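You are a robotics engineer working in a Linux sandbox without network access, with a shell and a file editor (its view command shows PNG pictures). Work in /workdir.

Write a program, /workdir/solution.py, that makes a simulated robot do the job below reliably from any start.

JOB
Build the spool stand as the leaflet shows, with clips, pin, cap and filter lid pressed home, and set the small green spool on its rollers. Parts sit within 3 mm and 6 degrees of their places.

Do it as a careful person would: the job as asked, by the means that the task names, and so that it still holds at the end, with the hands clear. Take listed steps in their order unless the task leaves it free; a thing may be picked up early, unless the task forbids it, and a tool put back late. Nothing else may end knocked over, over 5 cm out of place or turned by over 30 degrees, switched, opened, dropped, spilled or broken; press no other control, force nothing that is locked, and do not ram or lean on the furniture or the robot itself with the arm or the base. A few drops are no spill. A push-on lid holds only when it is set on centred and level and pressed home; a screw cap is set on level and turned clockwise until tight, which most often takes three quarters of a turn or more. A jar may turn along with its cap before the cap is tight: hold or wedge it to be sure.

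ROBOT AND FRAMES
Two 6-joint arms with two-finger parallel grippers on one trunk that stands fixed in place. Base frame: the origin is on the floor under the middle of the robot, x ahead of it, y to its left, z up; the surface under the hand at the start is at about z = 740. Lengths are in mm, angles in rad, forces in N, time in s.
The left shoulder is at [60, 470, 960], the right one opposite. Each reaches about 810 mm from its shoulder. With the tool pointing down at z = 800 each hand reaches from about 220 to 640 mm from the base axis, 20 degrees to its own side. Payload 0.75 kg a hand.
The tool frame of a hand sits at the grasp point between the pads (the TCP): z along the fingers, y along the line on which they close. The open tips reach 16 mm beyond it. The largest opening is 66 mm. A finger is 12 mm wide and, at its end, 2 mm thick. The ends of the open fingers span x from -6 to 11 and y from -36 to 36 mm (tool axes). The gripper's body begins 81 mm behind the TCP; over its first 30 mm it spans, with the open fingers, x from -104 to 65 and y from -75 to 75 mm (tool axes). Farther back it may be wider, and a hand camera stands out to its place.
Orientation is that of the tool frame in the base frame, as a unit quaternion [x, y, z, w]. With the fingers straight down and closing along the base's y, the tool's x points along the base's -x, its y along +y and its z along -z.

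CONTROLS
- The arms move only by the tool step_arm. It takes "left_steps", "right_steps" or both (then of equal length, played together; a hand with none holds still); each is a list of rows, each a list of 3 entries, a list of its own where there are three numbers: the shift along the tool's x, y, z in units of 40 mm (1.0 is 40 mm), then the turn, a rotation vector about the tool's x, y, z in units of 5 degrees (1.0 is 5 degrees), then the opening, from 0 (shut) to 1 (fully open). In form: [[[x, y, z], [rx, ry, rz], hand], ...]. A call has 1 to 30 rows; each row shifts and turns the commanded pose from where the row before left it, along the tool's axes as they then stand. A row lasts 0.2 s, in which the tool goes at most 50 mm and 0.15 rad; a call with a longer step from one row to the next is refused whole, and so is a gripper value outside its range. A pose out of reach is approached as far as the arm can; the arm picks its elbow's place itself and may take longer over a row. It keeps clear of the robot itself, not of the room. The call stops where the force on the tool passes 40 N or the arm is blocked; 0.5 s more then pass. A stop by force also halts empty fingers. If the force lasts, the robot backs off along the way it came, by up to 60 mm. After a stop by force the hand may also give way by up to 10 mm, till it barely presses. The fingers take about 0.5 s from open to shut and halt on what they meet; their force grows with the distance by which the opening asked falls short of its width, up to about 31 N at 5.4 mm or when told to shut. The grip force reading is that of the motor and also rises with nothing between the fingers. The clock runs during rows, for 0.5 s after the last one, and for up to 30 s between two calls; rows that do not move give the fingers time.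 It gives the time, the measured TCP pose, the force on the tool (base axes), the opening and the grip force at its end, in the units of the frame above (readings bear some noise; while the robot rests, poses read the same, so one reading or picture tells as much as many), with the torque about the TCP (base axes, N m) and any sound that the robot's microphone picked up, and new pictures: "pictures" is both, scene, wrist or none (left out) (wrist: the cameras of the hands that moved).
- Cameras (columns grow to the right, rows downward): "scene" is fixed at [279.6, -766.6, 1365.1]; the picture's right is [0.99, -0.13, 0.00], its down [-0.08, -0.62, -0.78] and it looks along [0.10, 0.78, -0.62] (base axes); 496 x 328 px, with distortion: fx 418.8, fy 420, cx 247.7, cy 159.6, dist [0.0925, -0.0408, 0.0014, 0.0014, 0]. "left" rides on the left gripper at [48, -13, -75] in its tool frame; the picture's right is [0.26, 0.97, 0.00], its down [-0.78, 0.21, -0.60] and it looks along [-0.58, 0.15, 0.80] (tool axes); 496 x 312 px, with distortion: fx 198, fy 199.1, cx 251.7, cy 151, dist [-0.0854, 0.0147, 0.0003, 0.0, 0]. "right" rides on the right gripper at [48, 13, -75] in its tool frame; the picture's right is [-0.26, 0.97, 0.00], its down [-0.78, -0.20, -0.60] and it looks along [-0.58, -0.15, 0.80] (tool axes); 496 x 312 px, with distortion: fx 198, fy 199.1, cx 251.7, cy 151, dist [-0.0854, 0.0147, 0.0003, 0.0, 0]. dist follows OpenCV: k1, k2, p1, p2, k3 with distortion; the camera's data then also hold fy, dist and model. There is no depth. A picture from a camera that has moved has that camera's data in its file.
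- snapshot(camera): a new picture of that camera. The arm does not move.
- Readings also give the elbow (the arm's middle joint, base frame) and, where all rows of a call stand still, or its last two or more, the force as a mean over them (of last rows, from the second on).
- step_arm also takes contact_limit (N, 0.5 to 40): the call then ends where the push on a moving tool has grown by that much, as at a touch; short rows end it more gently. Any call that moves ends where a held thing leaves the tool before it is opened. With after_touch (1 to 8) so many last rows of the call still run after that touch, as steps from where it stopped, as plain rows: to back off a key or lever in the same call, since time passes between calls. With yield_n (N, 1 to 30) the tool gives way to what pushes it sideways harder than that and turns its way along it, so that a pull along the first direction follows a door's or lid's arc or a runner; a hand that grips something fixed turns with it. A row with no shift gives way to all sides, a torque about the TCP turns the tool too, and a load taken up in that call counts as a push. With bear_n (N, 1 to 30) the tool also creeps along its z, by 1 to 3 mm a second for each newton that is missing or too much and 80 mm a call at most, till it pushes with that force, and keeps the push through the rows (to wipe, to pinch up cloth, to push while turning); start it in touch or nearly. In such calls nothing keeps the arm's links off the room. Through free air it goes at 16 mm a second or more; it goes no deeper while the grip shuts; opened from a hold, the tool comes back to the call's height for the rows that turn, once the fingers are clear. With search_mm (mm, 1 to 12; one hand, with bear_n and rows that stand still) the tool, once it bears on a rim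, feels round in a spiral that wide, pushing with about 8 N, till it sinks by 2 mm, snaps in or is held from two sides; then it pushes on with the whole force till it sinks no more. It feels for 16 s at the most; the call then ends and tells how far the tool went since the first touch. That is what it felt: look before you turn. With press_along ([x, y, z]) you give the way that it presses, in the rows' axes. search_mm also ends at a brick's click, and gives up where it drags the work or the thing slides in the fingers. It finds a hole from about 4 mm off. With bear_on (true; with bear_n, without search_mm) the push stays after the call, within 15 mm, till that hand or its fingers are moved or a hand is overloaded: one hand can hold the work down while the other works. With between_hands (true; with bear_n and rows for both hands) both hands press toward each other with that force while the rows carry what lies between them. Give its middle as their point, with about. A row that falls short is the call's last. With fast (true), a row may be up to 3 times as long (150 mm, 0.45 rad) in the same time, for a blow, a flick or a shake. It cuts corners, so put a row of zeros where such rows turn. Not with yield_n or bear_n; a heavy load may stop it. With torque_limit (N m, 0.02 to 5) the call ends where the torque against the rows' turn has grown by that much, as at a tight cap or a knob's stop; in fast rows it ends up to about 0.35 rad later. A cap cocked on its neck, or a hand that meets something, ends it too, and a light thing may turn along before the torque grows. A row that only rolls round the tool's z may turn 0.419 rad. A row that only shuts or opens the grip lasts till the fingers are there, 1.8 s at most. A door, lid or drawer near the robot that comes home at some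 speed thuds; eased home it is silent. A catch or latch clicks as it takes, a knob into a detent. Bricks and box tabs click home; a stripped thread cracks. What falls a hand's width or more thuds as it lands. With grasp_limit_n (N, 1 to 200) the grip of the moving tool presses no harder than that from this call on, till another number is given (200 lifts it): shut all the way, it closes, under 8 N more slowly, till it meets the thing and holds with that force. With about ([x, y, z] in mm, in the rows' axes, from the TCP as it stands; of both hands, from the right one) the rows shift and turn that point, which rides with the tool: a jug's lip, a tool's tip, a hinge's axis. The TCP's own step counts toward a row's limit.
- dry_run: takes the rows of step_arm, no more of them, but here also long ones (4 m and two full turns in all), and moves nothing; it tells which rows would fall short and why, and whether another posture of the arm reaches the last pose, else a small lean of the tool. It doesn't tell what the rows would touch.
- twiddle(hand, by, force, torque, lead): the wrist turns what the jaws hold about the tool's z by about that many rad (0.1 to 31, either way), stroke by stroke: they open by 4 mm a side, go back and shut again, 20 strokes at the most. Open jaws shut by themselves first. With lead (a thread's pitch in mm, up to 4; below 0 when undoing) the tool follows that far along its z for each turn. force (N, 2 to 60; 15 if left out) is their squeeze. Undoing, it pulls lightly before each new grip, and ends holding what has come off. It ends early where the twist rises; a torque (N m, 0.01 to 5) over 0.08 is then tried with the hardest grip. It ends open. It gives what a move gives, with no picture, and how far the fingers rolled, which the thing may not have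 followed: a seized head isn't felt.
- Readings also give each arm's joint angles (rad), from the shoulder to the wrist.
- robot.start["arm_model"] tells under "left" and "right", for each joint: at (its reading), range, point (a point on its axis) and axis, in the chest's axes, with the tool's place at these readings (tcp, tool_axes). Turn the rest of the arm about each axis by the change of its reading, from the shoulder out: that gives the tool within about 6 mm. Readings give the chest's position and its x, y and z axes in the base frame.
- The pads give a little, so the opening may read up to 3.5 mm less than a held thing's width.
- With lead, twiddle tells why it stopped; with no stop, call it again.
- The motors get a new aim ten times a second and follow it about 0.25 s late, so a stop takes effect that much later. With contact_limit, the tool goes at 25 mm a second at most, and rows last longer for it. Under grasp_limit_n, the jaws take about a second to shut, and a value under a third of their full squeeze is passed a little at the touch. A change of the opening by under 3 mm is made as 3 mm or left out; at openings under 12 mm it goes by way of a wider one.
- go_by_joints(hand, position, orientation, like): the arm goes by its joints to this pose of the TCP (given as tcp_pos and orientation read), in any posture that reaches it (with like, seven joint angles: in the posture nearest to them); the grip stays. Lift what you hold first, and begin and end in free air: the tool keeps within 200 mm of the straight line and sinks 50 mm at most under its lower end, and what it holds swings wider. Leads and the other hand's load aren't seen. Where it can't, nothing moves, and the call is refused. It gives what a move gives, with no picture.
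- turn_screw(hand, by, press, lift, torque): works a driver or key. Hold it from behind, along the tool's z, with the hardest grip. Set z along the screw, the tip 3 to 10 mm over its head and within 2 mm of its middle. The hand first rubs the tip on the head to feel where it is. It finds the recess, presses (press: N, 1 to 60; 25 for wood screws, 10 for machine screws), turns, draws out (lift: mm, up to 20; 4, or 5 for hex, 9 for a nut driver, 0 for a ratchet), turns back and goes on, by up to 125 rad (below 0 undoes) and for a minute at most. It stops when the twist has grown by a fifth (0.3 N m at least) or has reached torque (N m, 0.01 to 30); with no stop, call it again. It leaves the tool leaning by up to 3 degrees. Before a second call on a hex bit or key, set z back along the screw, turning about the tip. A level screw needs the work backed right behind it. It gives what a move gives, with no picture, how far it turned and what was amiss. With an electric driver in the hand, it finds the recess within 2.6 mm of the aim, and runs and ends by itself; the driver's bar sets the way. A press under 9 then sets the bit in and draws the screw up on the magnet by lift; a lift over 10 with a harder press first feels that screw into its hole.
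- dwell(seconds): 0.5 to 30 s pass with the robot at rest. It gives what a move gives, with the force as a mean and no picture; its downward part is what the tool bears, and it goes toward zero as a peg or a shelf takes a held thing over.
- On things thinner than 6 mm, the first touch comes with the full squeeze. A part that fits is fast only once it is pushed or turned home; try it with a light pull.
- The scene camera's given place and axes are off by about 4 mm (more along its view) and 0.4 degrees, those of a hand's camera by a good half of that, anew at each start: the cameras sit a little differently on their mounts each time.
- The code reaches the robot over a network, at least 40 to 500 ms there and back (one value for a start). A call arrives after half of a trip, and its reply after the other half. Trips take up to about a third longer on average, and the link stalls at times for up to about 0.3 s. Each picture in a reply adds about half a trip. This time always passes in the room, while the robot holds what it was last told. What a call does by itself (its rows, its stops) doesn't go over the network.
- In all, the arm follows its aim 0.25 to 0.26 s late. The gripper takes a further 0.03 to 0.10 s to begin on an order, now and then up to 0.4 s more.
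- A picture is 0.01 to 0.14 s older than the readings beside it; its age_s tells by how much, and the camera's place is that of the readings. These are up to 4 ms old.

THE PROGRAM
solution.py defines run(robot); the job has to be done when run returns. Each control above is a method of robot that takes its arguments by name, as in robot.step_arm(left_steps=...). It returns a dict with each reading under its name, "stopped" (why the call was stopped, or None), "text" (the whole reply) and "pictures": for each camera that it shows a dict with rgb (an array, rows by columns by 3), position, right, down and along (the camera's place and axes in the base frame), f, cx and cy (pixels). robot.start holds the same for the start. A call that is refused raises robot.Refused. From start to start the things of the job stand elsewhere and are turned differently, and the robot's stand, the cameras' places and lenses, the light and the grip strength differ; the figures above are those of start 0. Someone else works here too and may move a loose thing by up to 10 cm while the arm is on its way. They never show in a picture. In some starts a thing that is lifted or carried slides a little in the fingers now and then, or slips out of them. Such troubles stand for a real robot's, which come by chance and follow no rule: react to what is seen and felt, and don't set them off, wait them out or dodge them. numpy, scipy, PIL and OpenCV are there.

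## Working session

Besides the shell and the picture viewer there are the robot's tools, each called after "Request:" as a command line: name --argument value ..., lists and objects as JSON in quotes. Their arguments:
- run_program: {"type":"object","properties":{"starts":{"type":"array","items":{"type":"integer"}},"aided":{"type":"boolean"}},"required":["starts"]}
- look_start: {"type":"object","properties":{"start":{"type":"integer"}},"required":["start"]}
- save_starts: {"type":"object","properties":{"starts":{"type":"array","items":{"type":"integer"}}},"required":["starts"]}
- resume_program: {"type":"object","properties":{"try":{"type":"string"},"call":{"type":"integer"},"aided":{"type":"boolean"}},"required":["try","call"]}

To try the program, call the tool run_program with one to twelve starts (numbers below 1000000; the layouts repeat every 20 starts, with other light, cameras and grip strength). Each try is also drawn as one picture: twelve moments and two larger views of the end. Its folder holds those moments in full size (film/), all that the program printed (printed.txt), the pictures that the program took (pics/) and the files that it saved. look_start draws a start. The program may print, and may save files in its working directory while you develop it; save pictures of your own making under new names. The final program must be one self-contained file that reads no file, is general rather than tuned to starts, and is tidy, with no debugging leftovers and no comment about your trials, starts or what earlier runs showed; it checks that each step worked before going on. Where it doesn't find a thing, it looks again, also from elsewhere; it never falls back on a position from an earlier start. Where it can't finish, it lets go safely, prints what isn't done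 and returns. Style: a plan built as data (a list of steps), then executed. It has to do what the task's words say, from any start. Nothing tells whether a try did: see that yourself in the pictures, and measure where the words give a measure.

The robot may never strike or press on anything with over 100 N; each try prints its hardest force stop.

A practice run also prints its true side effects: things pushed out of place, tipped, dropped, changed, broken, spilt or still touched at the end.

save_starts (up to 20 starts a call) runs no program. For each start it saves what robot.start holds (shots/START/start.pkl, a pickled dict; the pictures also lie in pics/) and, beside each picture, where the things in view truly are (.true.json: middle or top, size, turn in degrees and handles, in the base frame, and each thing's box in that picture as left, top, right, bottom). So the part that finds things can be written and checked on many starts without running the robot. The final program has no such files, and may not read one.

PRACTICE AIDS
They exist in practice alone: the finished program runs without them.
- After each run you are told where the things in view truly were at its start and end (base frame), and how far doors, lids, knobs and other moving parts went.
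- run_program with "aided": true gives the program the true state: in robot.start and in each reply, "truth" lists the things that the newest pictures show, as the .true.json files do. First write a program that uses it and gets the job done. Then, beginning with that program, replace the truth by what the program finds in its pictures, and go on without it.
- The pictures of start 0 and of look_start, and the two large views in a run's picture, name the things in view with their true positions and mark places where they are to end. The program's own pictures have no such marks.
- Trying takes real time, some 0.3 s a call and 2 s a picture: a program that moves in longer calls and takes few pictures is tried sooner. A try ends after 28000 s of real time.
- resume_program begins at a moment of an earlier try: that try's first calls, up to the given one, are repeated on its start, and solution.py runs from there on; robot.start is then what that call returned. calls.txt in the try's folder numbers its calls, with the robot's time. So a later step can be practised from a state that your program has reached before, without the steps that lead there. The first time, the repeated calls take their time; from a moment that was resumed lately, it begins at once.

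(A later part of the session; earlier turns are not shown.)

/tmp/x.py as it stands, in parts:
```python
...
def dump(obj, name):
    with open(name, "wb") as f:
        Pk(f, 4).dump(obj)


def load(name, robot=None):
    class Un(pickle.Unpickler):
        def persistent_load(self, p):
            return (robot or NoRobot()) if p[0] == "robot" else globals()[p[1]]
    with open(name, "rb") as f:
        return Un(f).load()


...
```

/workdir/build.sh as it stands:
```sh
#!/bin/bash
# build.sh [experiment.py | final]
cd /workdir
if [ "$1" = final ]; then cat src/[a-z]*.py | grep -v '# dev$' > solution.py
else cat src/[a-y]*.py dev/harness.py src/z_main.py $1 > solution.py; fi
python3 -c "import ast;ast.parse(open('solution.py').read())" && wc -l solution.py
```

```bash
cd /workdir && ./build.sh final && python3 tmp/lint.py; awk 'length>120{print NR": "length}' solution.py | wc -l; awk 'length>123{print NR": "$0}' solution.py; cat tmp/lint.py
```

```text
2168 solution.py
dev? 916     def snapshot(self):
long 1305 126
long 1923 127
long 1931 127
17
1305:             *[[Grip(width, 18, yaws, leans=leans, deeper=2, room=12) for width, yaws in ((14, LENGTHWISE), (17.6, CROSSWISE))]
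1446:                      + [lean_needed("right", places, (CRADLE_X + x, y), square) for x in both(NOTCH_X) for y in both(SLOT_Y)]
1517:         for T in filter(np.any, (viewpoint(other, target, height, swing, 15) for swing in swings for height in (180, 210))):
1923:         """Lets a part that may be canted in its seat right itself, lest it lift its guide; tells whether it then goes home."""
1931:         """Takes the push off and lifts a little; tells whether the part snapped in just then, and if so sets it down again."""
1953:         """Lowers the part past the mouth of its seat; a slanted one slides to the seat's end to get its other corner in."""
2109:         level = max(TOPPLED[body.kind], key=lambda attitude: attitude[2, :3] @ body.pose[2, :3]) @ shift(*-body.shape.middle)
import ast,re,collections
s=open('/workdir/solution.py').read();t=ast.parse(s)
for i,l in enumerate(s.split('\n'),1):
    if len(l)>125: print('long',i,len(l))
    if re.search(r'\blog\(|shot\(self|dump\(|# dev|open\(|imwrite|pickle',l): print('dev?',i,l)
words=collections.Counter(re.findall(r'[A-Za-z_]\w*',s))
for n in ast.walk(t):
    names=[]
    if isinstance(n,(ast.FunctionDef,ast.ClassDef)): names=[n.name]
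    elif isinstance(n,ast.Name) and isinstance(n.ctx,ast.Store): names=[n.id]
    elif isinstance(n,ast.Attribute) and isinstance(n.ctx,ast.Store): names=[n.attr]
    elif isinstance(n,ast.alias): names=[n.asname or n.name]
    for x in names:
        if words[x]<2 and not x.startswith('_'): print('unused',x,n.lineno)
import builtins,symtable
top=symtable.symtable(s,'s','exec');known={x.get_name() for x in top.get_symbols() if x.is_assigned() or x.is_imported() or x.is_namespace()}|set(dir(builtins))
def walk(tb):
    for x in tb.get_symbols():
        if x.is_global() and x.is_referenced() and x.get_name() not in known: print('undefined',x.get_name(),tb.get_name())
    for c in tb.get_children(): walk(c)
walk(top)
loads={n.attr for n in ast.walk(t) if isinstance(n,ast.Attribute) and isinstance(n.ctx,ast.Load)}
for n in ast.walk(t):
    if isinstance(n,ast.Attribute) and isinstance(n.ctx,ast.Store) and n.attr not in loads: print('never read',n.attr,n.lineno)
```

```bash
cd /workdir && awk 'length>120{print NR": "$0}' solution.py; cat src/j_ground.py src/g_belief.py src/f_arm.py
```

```text
895:         """Bears lightly down and spirals till the load sinks in; the force then tells how far aside the command lies."""
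936: SLIPS = [(0.8, 0.3, 0), *[(1, 0.5, way * swing) for swing in (10, 20, 32, 45) for way in (1, -1)], (4, 0.5, 0), (10, 6, 0)]
1037:         doubts += [{hand.offsets: OFFSET_SIGMA, **{b: SHOVED / 3 for b in self.bodies if b.carrier is None}}] * recalibrate
1052:         likely = [(body.value, {body: play}), (shift(z=5) @ body.value, {body: play}), (body.value, {body: spread(3, 5)})]
1305:             *[[Grip(width, 18, yaws, leans=leans, deeper=2, room=12) for width, yaws in ((14, LENGTHWISE), (17.6, CROSSWISE))]
1446:                      + [lean_needed("right", places, (CRADLE_X + x, y), square) for x in both(NOTCH_X) for y in both(SLOT_Y)]
1513:         """Has the other hand look at the base and this hand's load, and withdraw again; tells whether it saw the base."""
1517:         for T in filter(np.any, (viewpoint(other, target, height, swing, 15) for swing in swings for height in (180, 210))):
1530:         """Pins the base down by the parts on it, whose edges are crisper than its own, and then the other hand's loads."""
1875:             return self.seat_price(self.hand, self.shop.base.pose @ seat @ inverse(self.body.value), self.grip, self.body)
1923:         """Lets a part that may be canted in its seat right itself, lest it lift its guide; tells whether it then goes home."""
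1931:         """Takes the push off and lifts a little; tells whether the part snapped in just then, and if so sets it down again."""
1945:         """Sends the part down to a height, and pushes if it stops just short of the gate; tells whether it passed that."""
1953:         """Lowers the part past the mouth of its seat; a slanted one slides to the seat's end to get its other corner in."""
1990:         for height in np.linspace(self.height(), self.step.end, int(max(self.height() - self.step.end, 0) / 10) + 2)[1:]:
2106:             return min((way[0] for taker in self.shop.hands.values() for way in onward.ways(taker, lying)), default=np.inf)
2109:         level = max(TOPPLED[body.kind], key=lambda attitude: attitude[2, :3] @ body.pose[2, :3]) @ shift(*-body.shape.middle)
# ---------------------------------------------------------------- room on the table

CELL, MAP_CORNER, MAP_SIZE = 4.0, np.array([140.0, -340.0]), (150, 190)
BASE_RIM = np.array([[x, y] for x in np.linspace(-114, 114, 13) for y in both(50)]
                    + [[x, y] for x in both(122.5) for y in np.linspace(-42, 42, 5)])


def spots(places, points):
    """Where points of the base come to lie for each of its places (x, y, yaw)."""
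    turned = np.exp(1j * places[..., 2:]) * (points[:, 0] + 1j * points[:, 1])
    return places[..., None, :2] + np.stack([turned.real, turned.imag], -1)


class Ground:
    """A map of the bare table, over which the base can slide."""

    def __init__(self):
        self.shots, self.room = [], None

    def add(self, hand, base):
        self.shots.append((hand, hand.joints, hand.view, hand.view.hidden.copy(), base and base.pose))

    def draw(self):
        """Works out, for each cell, how far it is to anything that is not bare table."""
        cells = np.c_[np.indices(MAP_SIZE).reshape(2, -1).T * CELL + MAP_CORNER, np.full(np.prod(MAP_SIZE), TABLE_Z)]
        bare = np.zeros(len(cells), bool)
        for hand, joints, view, hidden, base in self.shots:
            seen = carry(inverse(tool_pose(hand.side, joints + hand.offsets.value) @ hand.camera.value), cells)
            pixels = view.project(seen)
            near = (seen[:, 2] > 20) & (np.linalg.norm(seen, axis=1) < 480)
            bare |= near & view.shows(pixels) & (view.read(view.labels * (1 - hidden), pixels) == COLOUR["wood"])
            if base is not None:
                bare |= (np.abs(carry(inverse(base), cells)[:, :2]) < (126, 54)).all(1)
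        self.room = CELL * (ndimage.distance_transform_edt(ndimage.binary_closing(bare.reshape(MAP_SIZE), iterations=2))
                            - 0.5)

    def room_at(self, points):
        return ndimage.map_coordinates(self.room, np.moveaxis((points - MAP_CORNER) / CELL, -1, 0), order=1)

    def route(self, start, drawback):
        """Places (x, y, yaw) along which the base slides to where the drawback is least."""
        strides, counts = np.array([8, 8, 5 * DEG]), np.array([26, 26, 56])
        places = start + strides * (np.moveaxis(np.indices(2 * counts + 1), 0, -1) - counts)
        middle = self.room_at(places[..., :2]) > 40
        room = np.full(middle.shape, -1.0)
        room[middle] = self.room_at(spots(places[middle], BASE_RIM)).min(-1)
        away = np.abs((places - start) / strides).max(-1)
        open_ = room > np.where(away < 4, min(room[tuple(counts)] - 1, 4), 4)
        toll = 1 + np.clip(16 - room, 0, None) ** 2 / 20 + np.clip(places[..., 0] - 380, 0, None) / 60
        index = np.arange(room.size).reshape(room.shape)
        ends = np.hstack([np.stack([np.delete(index, k, axis).ravel() for k in (0, -1)]) for axis in range(3)])
        ends = ends[:, open_.ravel()[ends].all(0)]
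        cost, before = dijkstra(sparse.csr_matrix((toll.ravel()[ends].mean(0), ends), (room.size,) * 2), False,
                                index[tuple(counts)], return_predecessors=True)
        places, reached = places.reshape(-1, 3), np.flatnonzero(np.isfinite(cost))
        tight = np.clip(12 - room.ravel()[reached], 0, None)
        nodes = [reached[(drawback(places[reached]) + 0.6 * tight + 0.02 * cost[reached]).argmin()]]
        while before[nodes[-1]] >= 0:
            nodes.append(before[nodes[-1]])
        return ndimage.uniform_filter1d(np.pad(places[nodes[::-1]], ((1, 1), (0, 0)), "edge"), 3, 0, mode="nearest")


# ---------------------------------------------------------------- estimates


def spread(shift_mm, turn_degrees):
    """Standard deviations of a pose."""
    return np.r_[np.broadcast_to(shift_mm, 3), np.broadcast_to(turn_degrees, 3) * DEG]


class Belief:
    """One joint Gaussian over the errors of all estimates, six numbers each."""

    def __init__(self):
        self.members, self.cov = [], np.zeros((0, 0))

    def slot(self, member):
        start = 6 * self.members.index(member)
        return slice(start, start + 6)

    def reset(self, member, sigma):
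        """Forgets what was known of a member, or takes it in."""
        if member not in self.members:
            self.members.append(member)
            self.cov = np.pad(self.cov, (0, 6))
        self.fade(member, 0.0)
        self.doubt(member, sigma)

    def fade(self, member, kept):
        self.cov[self.slot(member)] *= kept
        self.cov[:, self.slot(member)] *= kept

    def doubt(self, member, sigma):
        """Adds uncertainty, given as standard deviations or as rows of independent shifts and turns."""
        rows = np.diag(sigma) if np.ndim(sigma) == 1 else sigma
        self.cov[self.slot(member), self.slot(member)] += rows.T @ rows

    def drop(self, member):
        kept = np.delete(np.arange(len(self.cov)), self.slot(member))
        self.cov = self.cov[np.ix_(kept, kept)]
        self.members.remove(member)

    def hand_over(self, body, carrier):
        """From now on the body moves with another carrier."""
        twists, T = self.twists(body), body.pose
        body.carrier, body.value = carrier, T if carrier is None else inverse(carrier.pose) @ T
        change = np.eye(len(self.cov))
        change[self.slot(body)] = np.linalg.solve(body.twists()[0][1], twists - self.twists(carrier))
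        self.cov = change @ self.cov @ change.T

    def correct(self, step):
        for member, part in zip(self.members, step.reshape(-1, 6)):
            member.correct(part)

    def save(self):
        return list(self.members), self.cov.copy(), [member.value for member in self.members]

    def restore(self, saved):
        self.members, self.cov = list(saved[0]), saved[1].copy()
        for member, value in zip(self.members, saved[2]):
            member.value = value

    def twists(self, thing):
        """The twist of a body or hand in the base frame by each of the estimated numbers."""
        twists = np.zeros((6, len(self.cov)))
        while thing is not None:
            for member, part in thing.twists():
                if member in self.members:
                    twists[:, self.slot(member)] += part
            thing = thing.carrier
        return twists

    def slopes(self, camera, body):
        """The twist of a body in a camera's frame by each of the estimated numbers."""
        return adjoint(inverse(camera.pose)) @ (self.twists(body) - self.twists(camera))


def adjoint(T):
    """Takes twists (shift of the origin, turn) out of the frame that T places."""
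    return np.block([[T[:3, :3], skew(T[:3, 3]) @ T[:3, :3]], [np.zeros((3, 3)), T[:3, :3]]])


@dataclass(eq=False)
class Angles:
    """What has to be added to an arm's joint readings."""
    value: np.ndarray

    def correct(self, step):
        self.value = self.value + step


@dataclass(eq=False)
class Body:
    """A thing with its pose in the frame of what carries it: a hand, another body, or None for the room."""
    kind: object
    value: np.ndarray
    carrier: object = None
    sightings: int = 0

    @property
    def pose(self):
        return self.value if self.carrier is None else self.carrier.pose @ self.value

    @property
    def position(self):
        return self.pose[:3, 3]

    @property
    def upright(self):
        return tilt(self.pose) < 45 * DEG

    @property
    def shape(self):
        return SHAPES[self.kind]

    def correct(self, step):
        self.value = nudge(self.value, step)

    def twists(self):
        return [(self, adjoint(self.pose @ pose(turn=self.value[:3, :3].T)))]


# ---------------------------------------------------------------- arm kinematics

UPPER_ARM, ELBOW_BEND, FOREARM, HAND_LENGTH = 305.93, 0.1958, 300.0, 199.8
JOINT_RANGES = np.array([[-3.05, 3.05], [-1.81, 1.22], [0.04, 3.1], [-3.05, 3.05], [0.25, 2.19], [-3.05, 3.05]])
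JOINT_SPARE = np.array([0.05, 0.04, 0.5, 0.1, 0.08, 0.15])


def shoulder(side):
    return np.array([60.0, 470.0 if side == "left" else -470.0, 960.0])


def links(side, q):
    """The frames that the six joints turn, and the tool's pose."""
    T, frames = pose(shoulder(side)), []
    for axis, angle, length in zip((Z, Y, Y, Z, Y, Z), q + (0, ELBOW_BEND, -ELBOW_BEND, 0, 0, 0),
                                   (0, UPPER_ARM, FOREARM, 0, 0, HAND_LENGTH)):
        T = T @ spin(axis, angle)
        frames.append((T[:3, 3], T[:3, :3] @ axis))
        T = T @ shift(z=length)
    return frames, T


def tool_pose(side, q):
    return links(side, q)[1]


def arm_points(side, T):
    """Points along the forearm and the hand, for a tool pose."""
    (elbow, _), (wrist, _) = links(side, joints_for(side, T))[0][2:4]
    return np.vstack([np.linspace(elbow, wrist, 8), np.linspace(wrist, T[:3, 3], 6)])


def joint_twists(side, q):
    """Shift of the origin and turn, in the base frame, for each joint's turn (one per column)."""
    return np.array([np.r_[np.cross(point, axis), axis] for point, axis in links(side, q)[0]]).T


def joints_for(side, T):
    """Joint angles for a tool pose, with the elbow up; too far a pose gives a straight arm."""
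    wrist = T[:3, 3] - T[:3, 2] * HAND_LENGTH - shoulder(side)
    far = min(np.linalg.norm(wrist), UPPER_ARM + FOREARM - 0.01)
    swing, dip = np.arctan2(wrist[1], wrist[0]), np.arctan2(np.hypot(*wrist[:2]), wrist[2])
    upper, fore = (np.arccos(np.clip((a * a + far * far - b * b) / (2 * a * far), -1, 1))
                   for a, b in ((UPPER_ARM, FOREARM), (FOREARM, UPPER_ARM)))
    M = (spin(Z, swing) @ spin(Y, dip + fore))[:3, :3].T @ T[:3, :3]
    return np.array([swing, dip - upper - ELBOW_BEND, upper + fore + ELBOW_BEND, np.arctan2(M[1, 2], M[0, 2]),
                     np.arccos(np.clip(M[2, 2], -1, 1)), np.arctan2(M[2, 1], -M[2, 0])])


def within_reach(side, T, spare=JOINT_SPARE):
    """Whether the arm takes this pose with something to spare at each joint."""
    q = joints_for(side, T)
    return bool(((q > JOINT_RANGES[:, 0] + spare) & (q < JOINT_RANGES[:, 1] - spare)).all())


def downward(yaw, lean=0.0):
    """The tool pointing down with its camera looking along yaw, its tips leaning that way."""
    return spin(Z, yaw) @ spin(Y, np.pi - lean)
```

```bash
cd /workdir && ls shots | tr '\n' ' '; ls tmp/*.py | tr '\n' ' '; echo; python3 - <<'E'
import glob,pickle,numpy as np
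seen={}
for d in sorted(glob.glob('/workdir/runs/06[3689]*_start*')):
    n=int(d.split('start')[1])%20
    if n in seen: continue
    R=pickle.load(open(d+'/replies.pkl','rb'))
    first={}
    for r in [R[0]]+[x[3] for x in R[1:]]:
        for t in r.get('truth') or []: first.setdefault(t['name'],t)
    seen[n]=first
for n in sorted(seen):
    f=seen[n]
    print(n,*['%s %4.0f %4.0f %4.0f |'%(k[12:16],*f[k]['centre'][:2],f[k]['yaw']) if k in f else '' for k in('spool stand base','spool stand parts tray','spool stand fittings tray','spool stand leaflet')])
print({k:v['size'] for k,v in seen[0].items()})
pickle.dump(seen,open('tmp/layouts.pkl','wb'))
E
grep -h " route " runs/06[689]*/printed.txt | awk '{print $(NF-4),$(NF-2),$(NF-1),$NF}' | awk '$1<=$2+8{print $1}' | sort -n | uniq -c | tr '\n' ';'
```

```text
0 1 10 11 12 13 14 15 16 17 18 19 2 3 4 5 6 7 8 9 tmp/after.py tmp/bias.py tmp/bloom.py tmp/cal1.py tmp/cal2.py tmp/col.py tmp/crop.py tmp/d1.py tmp/d2.py tmp/depth.py tmp/e1.py tmp/e2.py tmp/e3.py tmp/e4.py tmp/ed.py tmp/ent.py tmp/entry.py tmp/final.py tmp/fing.py tmp/grid.py tmp/lag.py tmp/lag2.py tmp/lint.py tmp/m.py tmp/m2.py tmp/measure.py tmp/mont.py tmp/moved.py tmp/p1.py tmp/p2.py tmp/p3.py tmp/pitch.py tmp/pitch2.py tmp/probe.py tmp/probe_h.py tmp/probe_truth.py tmp/reach.py tmp/rect.py tmp/replay.py tmp/retries.py tmp/seat.py tmp/seated.py tmp/slips.py tmp/sp.py tmp/sum.py tmp/survey.py tmp/t.py tmp/t1.py tmp/t10.py tmp/t2.py tmp/t3.py tmp/t4.py tmp/t5.py tmp/t6.py tmp/t7.py tmp/t8.py tmp/t9.py tmp/top.py tmp/tr.py tmp/tri.py tmp/watch.py 
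0 base  432   56   91 | part  460  349  -84 | fitt  459 -261  -75 | 
1 base  476  100  -74 |   
2 base  427   53  108 |   
3 base  486   37   67 |   
4 base  482   -9  106 |   
5 base  409  137  -95 |   
6 base  450   57   21 | part  488  347  -88 | fitt  482 -216  -96 | leaf  765   35  -89 |
7 base  428   -7  112 |   
8 base  447   13  153 |   
9 base  422   25   23 | part  399  319  -88 | fitt  397 -247  -92 | 
10 base  416   19   26 | part  427  307  -95 | fitt  417 -305  -77 | leaf  710  -40  -87 |
11 base  473   44  -91 |   
12 base  341  -16  -98 | part  418  323 -103 | fitt  408 -323 -105 | 
13 base  405   -4 -166 |   
14 base  344   90   96 | part  416  399  -89 | fitt  410 -236  -87 | leaf  704  216  -76 |
15 base  466   52  -74 |   
16 base  484   33   47 |   
17 base  396   18 -140 | part  415  319  -80 | fitt  412 -333 -102 | 
18 base  429   -9  -52 | part  452  292  -85 | fitt  482 -301  -88 | 
19 base  333   90   81 |   
{'spool stand base': [245.0, 100.0, 20.0], 'side cheek': [99.0, 8.0, 52.0], 'spool roller': [28.0, 28.0, 80.0], 'filter pot': [30.0, 30.0, 34.0], 'filter wad': [22.0, 22.0, 30.0], 'guide pulley': [32.0, 32.0, 14.0], 'small green spool': [140.0, 45.0, 140.0], 'axle clip': [18.0, 14.0, 24.0], 'filter lid': [36.0, 36.0, 16.0], 'pin cap': [16.0, 16.0, 15.0], 'spool stand fittings tray': [250.0, 250.0, 16.0], 'pulley pin': [8.0, 8.0, 40.0], 'spool stand parts tray': [250.0, 250.0, 12.0]}
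      6 0;      4 1;      3 2;      1 3;      4 4;      1 5;      4 6;      3 7;      1 9;      2 10;      2 11;      2 13;      1 14;      1 15;      1 16;      1 18;      1 20;
```

```bash
cd /workdir && ./build.sh final && python3 tmp/lint.py; wc -l solution.py; awk 'length>120 {print FILENAME": "FNR": "length}' src/*.py | head -40; df -h . | tail -1
```

```text
2168 solution.py
dev? 916     def snapshot(self):
long 1305 126
long 1923 127
long 1931 127
2168 solution.py
src/h_hand.py: 156: 121
src/i_sight.py: 7: 123
src/i_sight.py: 109: 123
src/i_sight.py: 124: 122
src/k_plan.py: 73: 126
src/l_shop.py: 81: 125
src/l_shop.py: 148: 122
src/l_shop.py: 152: 124
src/l_shop.py: 158: 180
src/l_shop.py: 167: 123
src/l_shop.py: 274: 143
src/m_fit.py: 83: 244
src/m_fit.py: 113: 121
src/m_fit.py: 133: 173
src/m_fit.py: 140: 224
src/m_fit.py: 187: 164
src/m_fit.py: 193: 157
src/m_fit.py: 203: 122
src/m_fit.py: 252: 127
src/m_fit.py: 257: 121
src/m_fit.py: 261: 127
src/m_fit.py: 276: 123
src/m_fit.py: 280: 123
src/m_fit.py: 285: 124
src/m_fit.py: 314: 122
src/m_fit.py: 325: 121
src/m_fit.py: 404: 179
src/m_fit.py: 444: 123
src/m_fit.py: 447: 125
/dev/vda        252G   39G   43G  48% /
```

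```bash
cd /workdir && cat build.sh; cat tmp/measure.py; cat tmp/ed.py; wc -l src/*
```

```text
#!/bin/bash
# build.sh [experiment.py | final]
cd /workdir
if [ "$1" = final ]; then cat src/[a-z]*.py | grep -v '# dev$' > solution.py
else cat src/[a-y]*.py dev/harness.py src/z_main.py $1 > solution.py; fi
python3 -c "import ast;ast.parse(open('solution.py').read())" && wc -l solution.py
import sys,numpy as np
P={'ch':([(-47.5,y) for y in(34,-34)],772),'ro':([(-47.5+x,0) for x in(38,-38)],780.5),'cl':([(-47.5+x,y) for x in(38,-38) for y in(34,-34)],798),
'po':([(51.5,0)],763),'li':([(51.5,0)],782),'pu':([(100.5,0)],767),'ca':([(100.5,0)],783.3),'sp':([(-47.5,0)],851.5)}
for l in sys.stdin:
    if not l.strip(): continue
    n,*items=[x.split() for x in l.split(';')]
    bx,by,ba=map(float,n[1:]);a=np.radians(ba);out=[]
    for k,*v in items:
        v=list(map(float,v));d=np.array(v[:2])-(bx,by);p=np.array([d[0]*np.cos(a)+d[1]*np.sin(a),-d[0]*np.sin(a)+d[1]*np.cos(a)])
        e=min(np.linalg.norm(np.r_[p-q,v[2]-P[k][1]]) for q in P[k][0]);t=abs((v[3]-ba+90)%180-90) if len(v)>3 else 0
        out.append((e,t,k))
    w=max(out);print(n[0],len(out),'in view; worst %.1f mm (%s), worst turn %.0f deg;'%(w[0],w[2],max(o[1] for o in out)),'spool %.1f'%[o[0] for o in out if o[2]=='sp'][0])
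def _p(f): return f if '/' in f else '/workdir/src/'+f+'.py'
def sub(f,a,b,n=1):
    f=_p(f);s=open(f).read();assert s.count(a)>=1,(f,a);open(f,'w').write(s.replace(a,b,n))
def between(f,a,b,new):
    f=_p(f);s=open(f).read();i=s.index(a);j=s.index(b,i+1) if b else len(s);open(f,'w').write(s[:i]+new+s[j:])
    86 src/a_head.py
    33 src/b_colour.py
   162 src/c_solid.py
    55 src/d_shapes.py
   224 src/e_view.py
    60 src/f_arm.py
   120 src/g_belief.py
   190 src/h_hand.py
   247 src/i_sight.py
    62 src/j_ground.py
   133 src/k_plan.py
   326 src/l_shop.py
   453 src/m_fit.py
    57 src/z_main.py
  2208 total
```

```bash
cd /workdir && sed -n 1,440p solution.py
```

```text
"""Builds the spool stand with two arms, guided by the hand cameras.

Lengths are in mm, angles in rad unless a name says degrees; poses are 4x4 matrices.
"""
from collections import Counter
from contextlib import suppress
from dataclasses import dataclass
from functools import partial

import cv2
import numpy as np
from scipy import ndimage, sparse
from scipy.sparse.csgraph import dijkstra
from scipy.spatial import ConvexHull, KDTree
from scipy.spatial.transform import Rotation

# ---------------------------------------------------------------- poses

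DEG = np.pi / 180
X, Y, Z = np.eye(3)


def pose(position=(0, 0, 0), turn=(0, 0, 0)):
    """A pose from a position and a rotation vector or matrix."""
    turn = np.asarray(turn, float)
    T = np.eye(4)
    T[:3, :3] = turn if turn.ndim == 2 else cv2.Rodrigues(turn)[0]
    T[:3, 3] = position
    return T


def shift(x=0.0, y=0.0, z=0.0):
    return pose((x, y, z))


def spin(axis, angle):
    return pose(turn=np.asarray(axis, float) * angle)


def inverse(T):
    return pose(-T[:3, :3].T @ T[:3, 3], T[:3, :3].T)


def carry(T, points):
    return np.asarray(points, float) @ T[:3, :3].T + T[:3, 3]


def rotvec(T):
    return Rotation.from_matrix(T[:3, :3]).as_rotvec()


def gap(A, B):
    """Shift and turn, in the outer axes, that take pose A to pose B."""
    return np.r_[B[:3, 3] - A[:3, 3], rotvec(B[:3, :3] @ A[:3, :3].T)]


def nudge(T, step):
    """Pose T shifted and turned about its own origin, in the outer axes."""
    return pose(T[:3, 3] + step[:3], pose(turn=step[3:])[:3, :3] @ T[:3, :3])


def heading(T):
    return np.arctan2(T[1, 0], T[0, 0])


def tilt(T):
    """The angle between a pose's z axis and the vertical."""
    return np.arccos(np.clip(T[2, 2], -1, 1))


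def flat(x, y, z, yaw=0.0):
    return pose((x, y, z), Z * yaw)


def wrap(angle, period=2 * np.pi):
    return (angle + period / 2) % period - period / 2


def skew(v):
    return np.cross(np.eye(3), v)


def unit(v):
    return v / np.maximum(np.linalg.norm(v, axis=-1, keepdims=True), 1e-12)


# ---------------------------------------------------------------- colours

COLOURS = {
    "black": (0.10, 0.10, 0.10), "grey": (0.48, 0.49, 0.51), "white": (0.9, 0.9, 0.9), "steel": (0.5, 0.5, 0.5),
    "wood": (0.72, 0.62, 0.45), "orange": (0.60, 0.31, 0.15), "red": (0.66, 0.20, 0.19),
    "purple": (0.29, 0.17, 0.44), "blue": (0.21, 0.37, 0.66), "teal": (0.20, 0.53, 0.56),
    "yellow": (0.72, 0.64, 0.21), "green": (0.19, 0.46, 0.22),
}
COLOUR = {name: index for index, name in enumerate(COLOURS)}
PALETTE = np.array(list(COLOURS.values()))
DARKEST = np.array([{"wood": 0.42, "orange": 0.19, "red": 0.19}.get(name, 0.1) for name in COLOURS])
GAMMA = 2.2


def wood_colour(rgb):
    """The table's colour in a picture, or None where too little of it shows."""
    hue, saturation, value = cv2.split(cv2.cvtColor(rgb, cv2.COLOR_RGB2HSV))
    wooden = (hue > 24) & (hue < 75) & (saturation > 0.25) & (saturation < 0.62) & (value > 0.3)
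    return np.median(rgb[wooden], 0) if wooden.mean() > 0.03 else None


def name_colours(rgb):
    """The index of the nearest colour for each pixel of a balanced picture."""
    smooth = cv2.GaussianBlur(rgb, (0, 0), 0.8)
    labels = (unit(smooth) @ unit(PALETTE).T).argmax(-1)
    value = smooth.max(-1)
    plain = (labels <= COLOUR["steel"]) | (value < DARKEST[labels])
    around = cv2.medianBlur(np.uint8(np.minimum(value, 0.55) * 255), 45) / 255
    dark = value < np.maximum(0.25, 0.75 * around)
    shade = np.select([dark, value < 0.66], [COLOUR["black"], COLOUR["grey"]], COLOUR["white"])
    return np.where(plain, shade, labels).astype(np.uint8)


# ---------------------------------------------------------------- solids


@dataclass
class Solid:
    """A box or a cylinder (along its own z), possibly cut out of its shape."""
    round: bool
    at: np.ndarray
    half: np.ndarray
    colour: str = None
    cut: bool = False
    edges: str = "all"

    @property
    def corners(self):
        return carry(self.at, (np.indices((2, 2, 2)).reshape(3, -1).T * 2 - 1) * self.half)

    def distance(self, points):
        """How far points (shape axes) lie outside; negative within."""
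        local = np.abs(carry(inverse(self.at), points))
        if self.round:
            local = np.c_[np.hypot(local[:, 0], local[:, 1]), 0 * local[:, 0], local[:, 2]]
        beyond = local - self.half
        return np.linalg.norm(np.maximum(beyond, 0), axis=1) + np.minimum(beyond.max(1), 0)

    def span(self, origin, rays):
        """Where rays enter and leave, and the normals there (shape axes)."""
        R = self.at[:3, :3]
        o, d = (origin - self.at[:3, 3]) @ R, rays @ R
        d = np.where(np.abs(d) < 1e-9, 1e-9, d)
        near, far = (-np.sign(d) * self.half - o) / d, (np.sign(d) * self.half - o) / d
        if self.round:
            a, b = d[:, 0] ** 2 + d[:, 1] ** 2, d[:, :2] @ o[:2]
            root = b * b - a * (o[:2] @ o[:2] - self.half[0] ** 2)
            root = np.where(root > 0, np.sqrt(np.abs(root)), -1e6)
            near[:, :2], far[:, :2] = ((-b - root) / a)[:, None], ((-b + root) / a)[:, None]
        ends = []
        for t, axis, sign in ((near.max(1), near.argmax(1), -1), (far.min(1), far.argmin(1), 1)):
            normal = np.eye(3)[axis] * np.sign(d) * sign
            if self.round:
                normal = np.where(axis[:, None] < 2, unit((o + d * t[:, None]) * (1, 1, 0)), normal)
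            ends += [t, normal @ R.T]
        return ends

    def outline(self, eye, spacing):
        """Points and tangents (shape axes) on the edges and, seen from eye, on the limbs."""
        points, tangents = [], []
        levels = (1,) if self.edges == "top" else (1, -1)
        if self.round:
            a = strokes(2 * np.pi * self.half[0], spacing) * np.pi
            for level in levels:
                points.append(np.c_[np.cos(a), np.sin(a), np.full(len(a), level)])
                tangents.append(np.c_[-np.sin(a), np.cos(a), 0 * a])
            o = carry(inverse(self.at), eye)
            ratio = self.half[0] / max(np.hypot(o[0], o[1]), 1e-6)
            if ratio < 1 and self.edges == "all" and not self.cut:
                s = strokes(2 * self.half[2], spacing)
                for a in np.arctan2(o[1], o[0]) + np.array([1, -1]) * np.arccos(ratio):
                    points.append(np.c_[np.full(len(s), np.cos(a)), np.full(len(s), np.sin(a)), s])
                    tangents.append(np.tile(Z, (len(s), 1)))
        else:
            for axis in range(3 if self.edges == "all" else 2):
                s = strokes(2 * self.half[axis], spacing)
                for u in (1, -1):
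                    for v in levels:
                        points.append(np.insert(np.tile([u, v], (len(s), 1)).astype(float), axis, s, 1))
                        tangents.append(np.tile(np.eye(3)[axis], (len(s), 1)))
        return carry(self.at, np.vstack(points) * self.half), np.vstack(tangents) @ self.at[:3, :3].T


class Hull:
    """The convex solid that wraps some points."""
    cut, edges, colour = False, "all", None

    def __init__(self, points):
        hull = ConvexHull(points)
        self.corners, self.planes = hull.points, hull.equations
        self.ridges = [self.corners[np.delete(hull.simplices[a], k)]
                       for a, beside in enumerate(hull.neighbors) for k, b in enumerate(beside)
                       if a < b and self.planes[a, :3] @ self.planes[b, :3] < 0.99]

    def span(self, origin, rays):
        towards = rays @ self.planes[:, :3].T
        t = -(self.planes[:, :3] @ origin + self.planes[:, 3]) / np.where(np.abs(towards) < 1e-9, 1e-9, towards)
        near, far = np.where(towards < 0, t, -1e9), np.where(towards < 0, 1e9, t)
        return near.max(1), self.planes[near.argmax(1), :3], far.min(1), self.planes[far.argmin(1), :3]

    def outline(self, eye, spacing):
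        points = [a + (b - a) * (strokes(np.linalg.norm(b - a), spacing)[:, None] + 1) / 2 for a, b in self.ridges]
        return np.vstack(points), np.repeat([unit(b - a) for a, b in self.ridges], list(map(len, points)), 0)


def strokes(length, spacing):
    """Evenly spaced places between -1 and 1 along a line of this length."""
    count = max(2, int(length / spacing))
    return (np.arange(count) + 0.5) / count * 2 - 1


def box(x, y, z, **more):
    """A box from its extents along the three axes."""
    extent = np.array([x, y, z], float)
    return Solid(False, pose(extent.mean(1)), np.diff(extent)[:, 0] / 2, **more)


def post(diameter, z, x=0.0, y=0.0, **more):
    """An upright cylinder."""
    return Solid(True, shift(x, y, np.mean(z)), np.array([diameter, diameter, z[1] - z[0]]) / 2, **more)


def shaft(diameter, y, **more):
    """A cylinder along y."""
    at = shift(y=np.mean(y)) @ spin(X, -np.pi / 2)
    return Solid(True, at, np.array([diameter, diameter, y[1] - y[0]]) / 2, **more)


def both(half):
    return -half, half


@dataclass
class Shape:
    colour: str
    solids: list

    def __post_init__(self):
        self.corners = np.vstack([solid.corners for solid in self.solids])
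        self.low, self.high = self.corners.min(0), self.corners.max(0)
        self.middle, self.radius = (self.low + self.high) / 2, np.linalg.norm(self.high - self.low) / 2
        for solid in self.solids:
            solid.colour = solid.colour or self.colour

    def hit(self, origin, rays):
        """Distance, normal and colour index where each ray first meets the shape."""
        depth, normal, colour = np.full(len(rays), np.inf), np.zeros_like(rays), np.zeros(len(rays), int)
        cuts = [s.span(origin, rays) for s in self.solids if s.cut]
        for solid in self.solids:
            if solid.cut:
                continue
            t, n, leave, _ = solid.span(origin, rays)
            for start, _, end, wall in cuts:
                within = (start <= t + 1e-3) & (t < end)
                t, n = np.where(within, end, t), np.where(within[:, None], -wall, n)
            first = (t < leave - 1e-3) & (t > 0) & (t < depth)
            depth[first], normal[first], colour[first] = t[first], n[first], COLOUR[solid.colour]
        return depth, normal, colour


def cast(placed, rays):
    """First hit of camera rays on (shape, pose in the camera's frame) pairs."""
    depth, normal = np.full(len(rays), np.inf), np.zeros_like(rays)
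    owner, colour = np.full(len(rays), -1), np.full(len(rays), COLOUR["grey"])
    for index, (shape, T) in enumerate(placed):
        centre = carry(T, shape.middle)
        close = np.flatnonzero(centre @ centre - (rays @ centre) ** 2 < shape.radius ** 2)
        if len(close):
            t, n, c = shape.hit(inverse(T)[:3, 3], rays[close] @ T[:3, :3])
            first = t < depth[close]
            at = close[first]
            depth[at], normal[at], owner[at], colour[at] = t[first], n[first] @ T[:3, :3].T, index, c[first]
    return depth, normal, owner, colour


# ---------------------------------------------------------------- the parts

TABLE_Z, TRAY_Z, DECK_Z = 740.0, 744.0, 760.0
CRADLE_X, SLOT_Y, POT_X, PIN_X, NOTCH_X = -47.5, 34.0, 51.5, 100.5, 38.0
FINGER_TIP = np.array([[10.4, -0.1, 15.3], [0.4, -0.1, 15.3], [10.4, 1.7, 15.3], [0.4, 1.7, 15.3]])
FINGER_WAIST = np.array([[23.5, 5.7, -44], [-21.1, 5.9, -44], [21.8, 28.6, -44], [-10, 20, -44]])
ROOT_PROFILE = (24, -43), (29, -47), (28.5, -52), (17.5, -72), (-3, -72), (-21, -55), (-20, -43)
FINGER_ROOT = np.array([[x, y, z] for x, z in ROOT_PROFILE for y in (8 + x / 7.5, 27.2)])


def rounded_plate(x, y, z, corner, **more):
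    posts = [post(2 * corner, z, u * (x - corner), v * (y - corner), **more) for u in (1, -1) for v in (1, -1)]
    return [box(both(x), both(y - corner), z, **more), box(both(x - corner), both(y), z, **more)] + posts


def make_shapes():
    """Wheels have their origin on their axis, the base on its top face, the others in the middle of their foot."""
    hole = dict(cut=True, edges="top")
    neck = (FINGER_TIP + FINGER_WAIST) / 2
    fingers = {(name, side): Shape("black", [Hull(np.vstack(ends) * (1, side, 1))])
               for name, ends in (("tip", (FINGER_TIP, neck)), ("blade", (neck, FINGER_WAIST))) for side in (1, -1)}
    return {
        **fingers,
        "base": Shape("white", rounded_plate(122.5, 50, (-20, 0), 10.5, edges="top") + [
            box((CRADLE_X - 50, CRADLE_X + 50), (y - 4.2, y + 4.2), (-14, 0), **hole) for y in both(SLOT_Y)] + [
            post(31, (-14, 0), POT_X, **hole), post(8.6, (-14, 0), PIN_X, **hole)]),
        "cheek": Shape("orange", [box(both(49.5), both(3.8), (0, 52))] + [
            box((x - 4.4, x + 4.4), both(3.8), (30.7, 52), cut=True) for x in both(NOTCH_X)]),
        "roller": Shape("purple", [shaft(22, both(25.5)), shaft(28, (25.5, 28.5)), shaft(28, (-28.5, -25.5)),
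                                   shaft(8, both(40), colour="steel", edges="none")]),
        "clip": Shape("blue", [box(both(8.6), both(6.8), (12, 23.8)), box(both(4.2), both(3.6), (0, 12), edges="none"),
                               box(both(8.6), (4, 6.8), (10, 12)), box(both(8.6), (-6.8, -4), (10, 12))]),
        "pot": Shape("teal", [post(30, (0, 34)), post(24, (10, 34), **hole)]),
        "wad": Shape("yellow", [post(21.6, (0, 28)), post(18, (28, 30), edges="top")]),
        "lid": Shape("teal", [post(36, (0, 16))]),
        "pin": Shape("steel", [post(8, (0.5, 39.2)), post(7.4, (39.2, 40), colour="black", edges="top")]),
        "holder": Shape("steel", [box(both(7), both(7), (0, 12), colour="grey"), post(8, (0, 39.2)),
                                  box(both(4.9), both(4.9), (11, 12.05), colour="black", edges="top")]),
        "pulley": Shape("red", [post(32, (0, 3.6)), post(26, (3.6, 10.4)), post(32, (10.4, 14)),
                                post(9, (0, 14), **hole)]),
        "cap": Shape("yellow", [post(16, (0, 14)), post(14.4, (14, 15), edges="top")]),
        "spool": Shape("green", [shaft(140, (19.5, 22.5), colour="black"), shaft(140, (-22.5, -19.5), colour="black"),
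                                 shaft(128, both(19.5), edges="none")]),
    }


SHAPES = make_shapes()
SYMMETRY = {"base": 360, "cheek": 180, "roller": 180, "clip": 180, "spool": 180, "holder": 90}
# The attitudes, besides the upright one, in which a part that has fallen tends to lie.
TOPPLED = {"cheek": [spin(X, 90 * DEG)], "clip": [spin(axis, 90 * DEG) for axis in (X, Y)],
           "spool": [spin(X, angle * DEG) for angle in (90, 70)]}
# How a part comes to rest in its seat when one of its ends has missed it.
ASKEW = {"cheek": [shift(4 * end, 0, 7.3) @ spin(Y, -8.4 * end * DEG) for end in (1, -1)]}


# ---------------------------------------------------------------- pictures


class View:
    """One hand camera's picture, balanced so that the table has its known colour."""

    def __init__(self, picture, cast_colour=None):
        rgb = np.ascontiguousarray(picture["rgb"][..., :3], np.float32) / 255
        wood = wood_colour(rgb)
        self.cast_colour = next(c for c in (cast_colour, wood, COLOURS["wood"]) if c is not None)
        rgb = rgb * np.float32(np.divide(COLOURS["wood"], self.cast_colour))
        if wood is not None:
            rgb *= np.sum(self.cast_colour) / wood.sum()
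        self.labels, self.light = name_colours(rgb), rgb ** GAMMA
        self.size = np.array(rgb.shape[1::-1])
        self.focal = np.array([picture["f"], picture.get("fy", picture["f"])], float)
        self.centre = np.array([picture["cx"], picture["cy"]], float)
        self.dist = np.array(picture.get("dist", np.zeros(5)), float)
        axes = np.c_[picture["right"], picture["down"], picture["along"]]
        self.reported = pose(picture["position"], Rotation.from_matrix(axes).as_matrix())
        self.hidden = np.zeros(rgb.shape[:2], np.uint8)

    def bend(self, xy):
        k1, k2, p1, p2, k3 = self.dist
        x, y = xy[..., 0], xy[..., 1]
        r = x * x + y * y
        radial = 1 + r * (k1 + r * (k2 + r * k3))
        return np.stack([x * radial + 2 * p1 * x * y + p2 * (r + 2 * x * x),
                         y * radial + 2 * p2 * x * y + p1 * (r + 2 * y * y)], -1)

    def project(self, points):
        """Pixels of points given in the camera's frame."""
        xy = np.clip(points[..., :2] / np.maximum(points[..., 2:], 1e-3), -3, 3)
        return self.bend(xy) * self.focal + self.centre

    def rays(self, pixels):
        """Unit rays through pixels, in the camera's frame."""
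        goal = (np.asarray(pixels, float) - self.centre) / self.focal
        xy = goal.copy()
        for _ in range(8):
            xy += goal - self.bend(xy)
        return unit(np.concatenate([xy, np.ones_like(xy[..., :1])], -1))

    def hide(self, triangles, margin):
        """Marks the pixels that these triangles (camera's frame) cover."""
        sides = np.roll(triangles, -1, 1) - triangles
        outlines = triangles[:, :, None] + sides[:, :, None] * np.linspace(0, 1, 6, False)[:, None]
        for outline in np.rint(self.project(outlines.reshape(len(triangles), -1, 3))).astype(np.int32):
            cv2.fillPoly(self.hidden, [outline], 1)
            cv2.polylines(self.hidden, [outline], True, 1, 2 * margin + 1)

    def shows(self, pixels, margin=2):
        """Which pixels lie in the picture and are not hidden."""
        inside = ((pixels >= margin) & (pixels <= self.size - 1 - margin)).all(-1)
        return inside & (self.read(self.hidden, pixels) == 0)

    def read(self, image, pixels):
        at = np.clip(np.rint(pixels).astype(int), 0, self.size - 1)
        return image[at[..., 1], at[..., 0]]

    def sample(self, pixels):
        grid = np.asarray(pixels, np.float32).reshape(len(pixels), -1, 2)
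        found = cv2.remap(self.light, grid, None, cv2.INTER_CUBIC, borderMode=cv2.BORDER_REPLICATE)
        return found.reshape(pixels.shape[:-1] + (3,))


@dataclass
class Edges:
    """Model points that should lie on edges in a picture, and how those edges should look."""
    points: np.ndarray
    normals: np.ndarray
    outward: np.ndarray
    filters: np.ndarray = None
    signed: np.ndarray = None
    found: np.ndarray = None
    strength: np.ndarray = None

    def search(self, view, T, reach):
        """Looks up to reach pixels to either side of each model point for its edge in the picture."""
        pixels = view.project(carry(T, self.points))
        steps = np.arange(-reach - 1.5, reach + 1.6, 0.5)
        lines = pixels[:, None] + steps[:, None] * self.normals[:, None]
        aside = self.normals[:, None, ::-1] * (1, -1)
        colours = sum(view.sample(lines + k * aside) for k in (-1, 0, 1)) / 3
        profile = (colours * self.filters[:, None]).sum(-1)
        slope = (profile[:, 4:] - profile[:, :-4]) + (profile[:, 3:-1] - profile[:, 1:-3])
        slope = np.where(self.signed[:, None], slope, np.abs(slope)) * view.shows(lines[:, 2:-2])
        steps, middle = steps[3:-3], slope[:, 1:-1]
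        grain = 0.004 + 0.05 * np.linalg.norm(colours[:, 3:-3], axis=-1)
        clear = np.clip(middle / grain - 1, 0, None) * (middle >= slope[:, :-2]) * (middle > slope[:, 2:])
        best = (np.sqrt(clear) * np.exp(-0.5 * (steps / (0.9 * reach)) ** 2)).argmax(1)
        rows = np.arange(len(best))
        low, top, high = slope[rows, best], slope[rows, best + 1], slope[rows, best + 2]
        offset = steps[best] + 0.25 * (high - low) / np.maximum(2 * top - low - high, 1e-6)
        self.strength = np.minimum(clear[rows, best] / 2.5, 1)
        self.found = pixels + np.clip(offset, -reach - 1, reach + 1)[:, None] * self.normals

    def misses(self, view, T):
        """How far each found edge lies from its model point (pixels), and the slope of that by a twist of T."""
        seen = carry(T, self.points)
        pixels = view.project(seen)
        slopes = np.stack([((view.project(seen + 0.01 * a) - pixels) * self.normals).sum(1) * 100
                           for a in (X, Y, Z)], 1)
        return ((self.found - pixels) * self.normals).sum(1), np.c_[slopes, np.cross(seen, slopes)]
```

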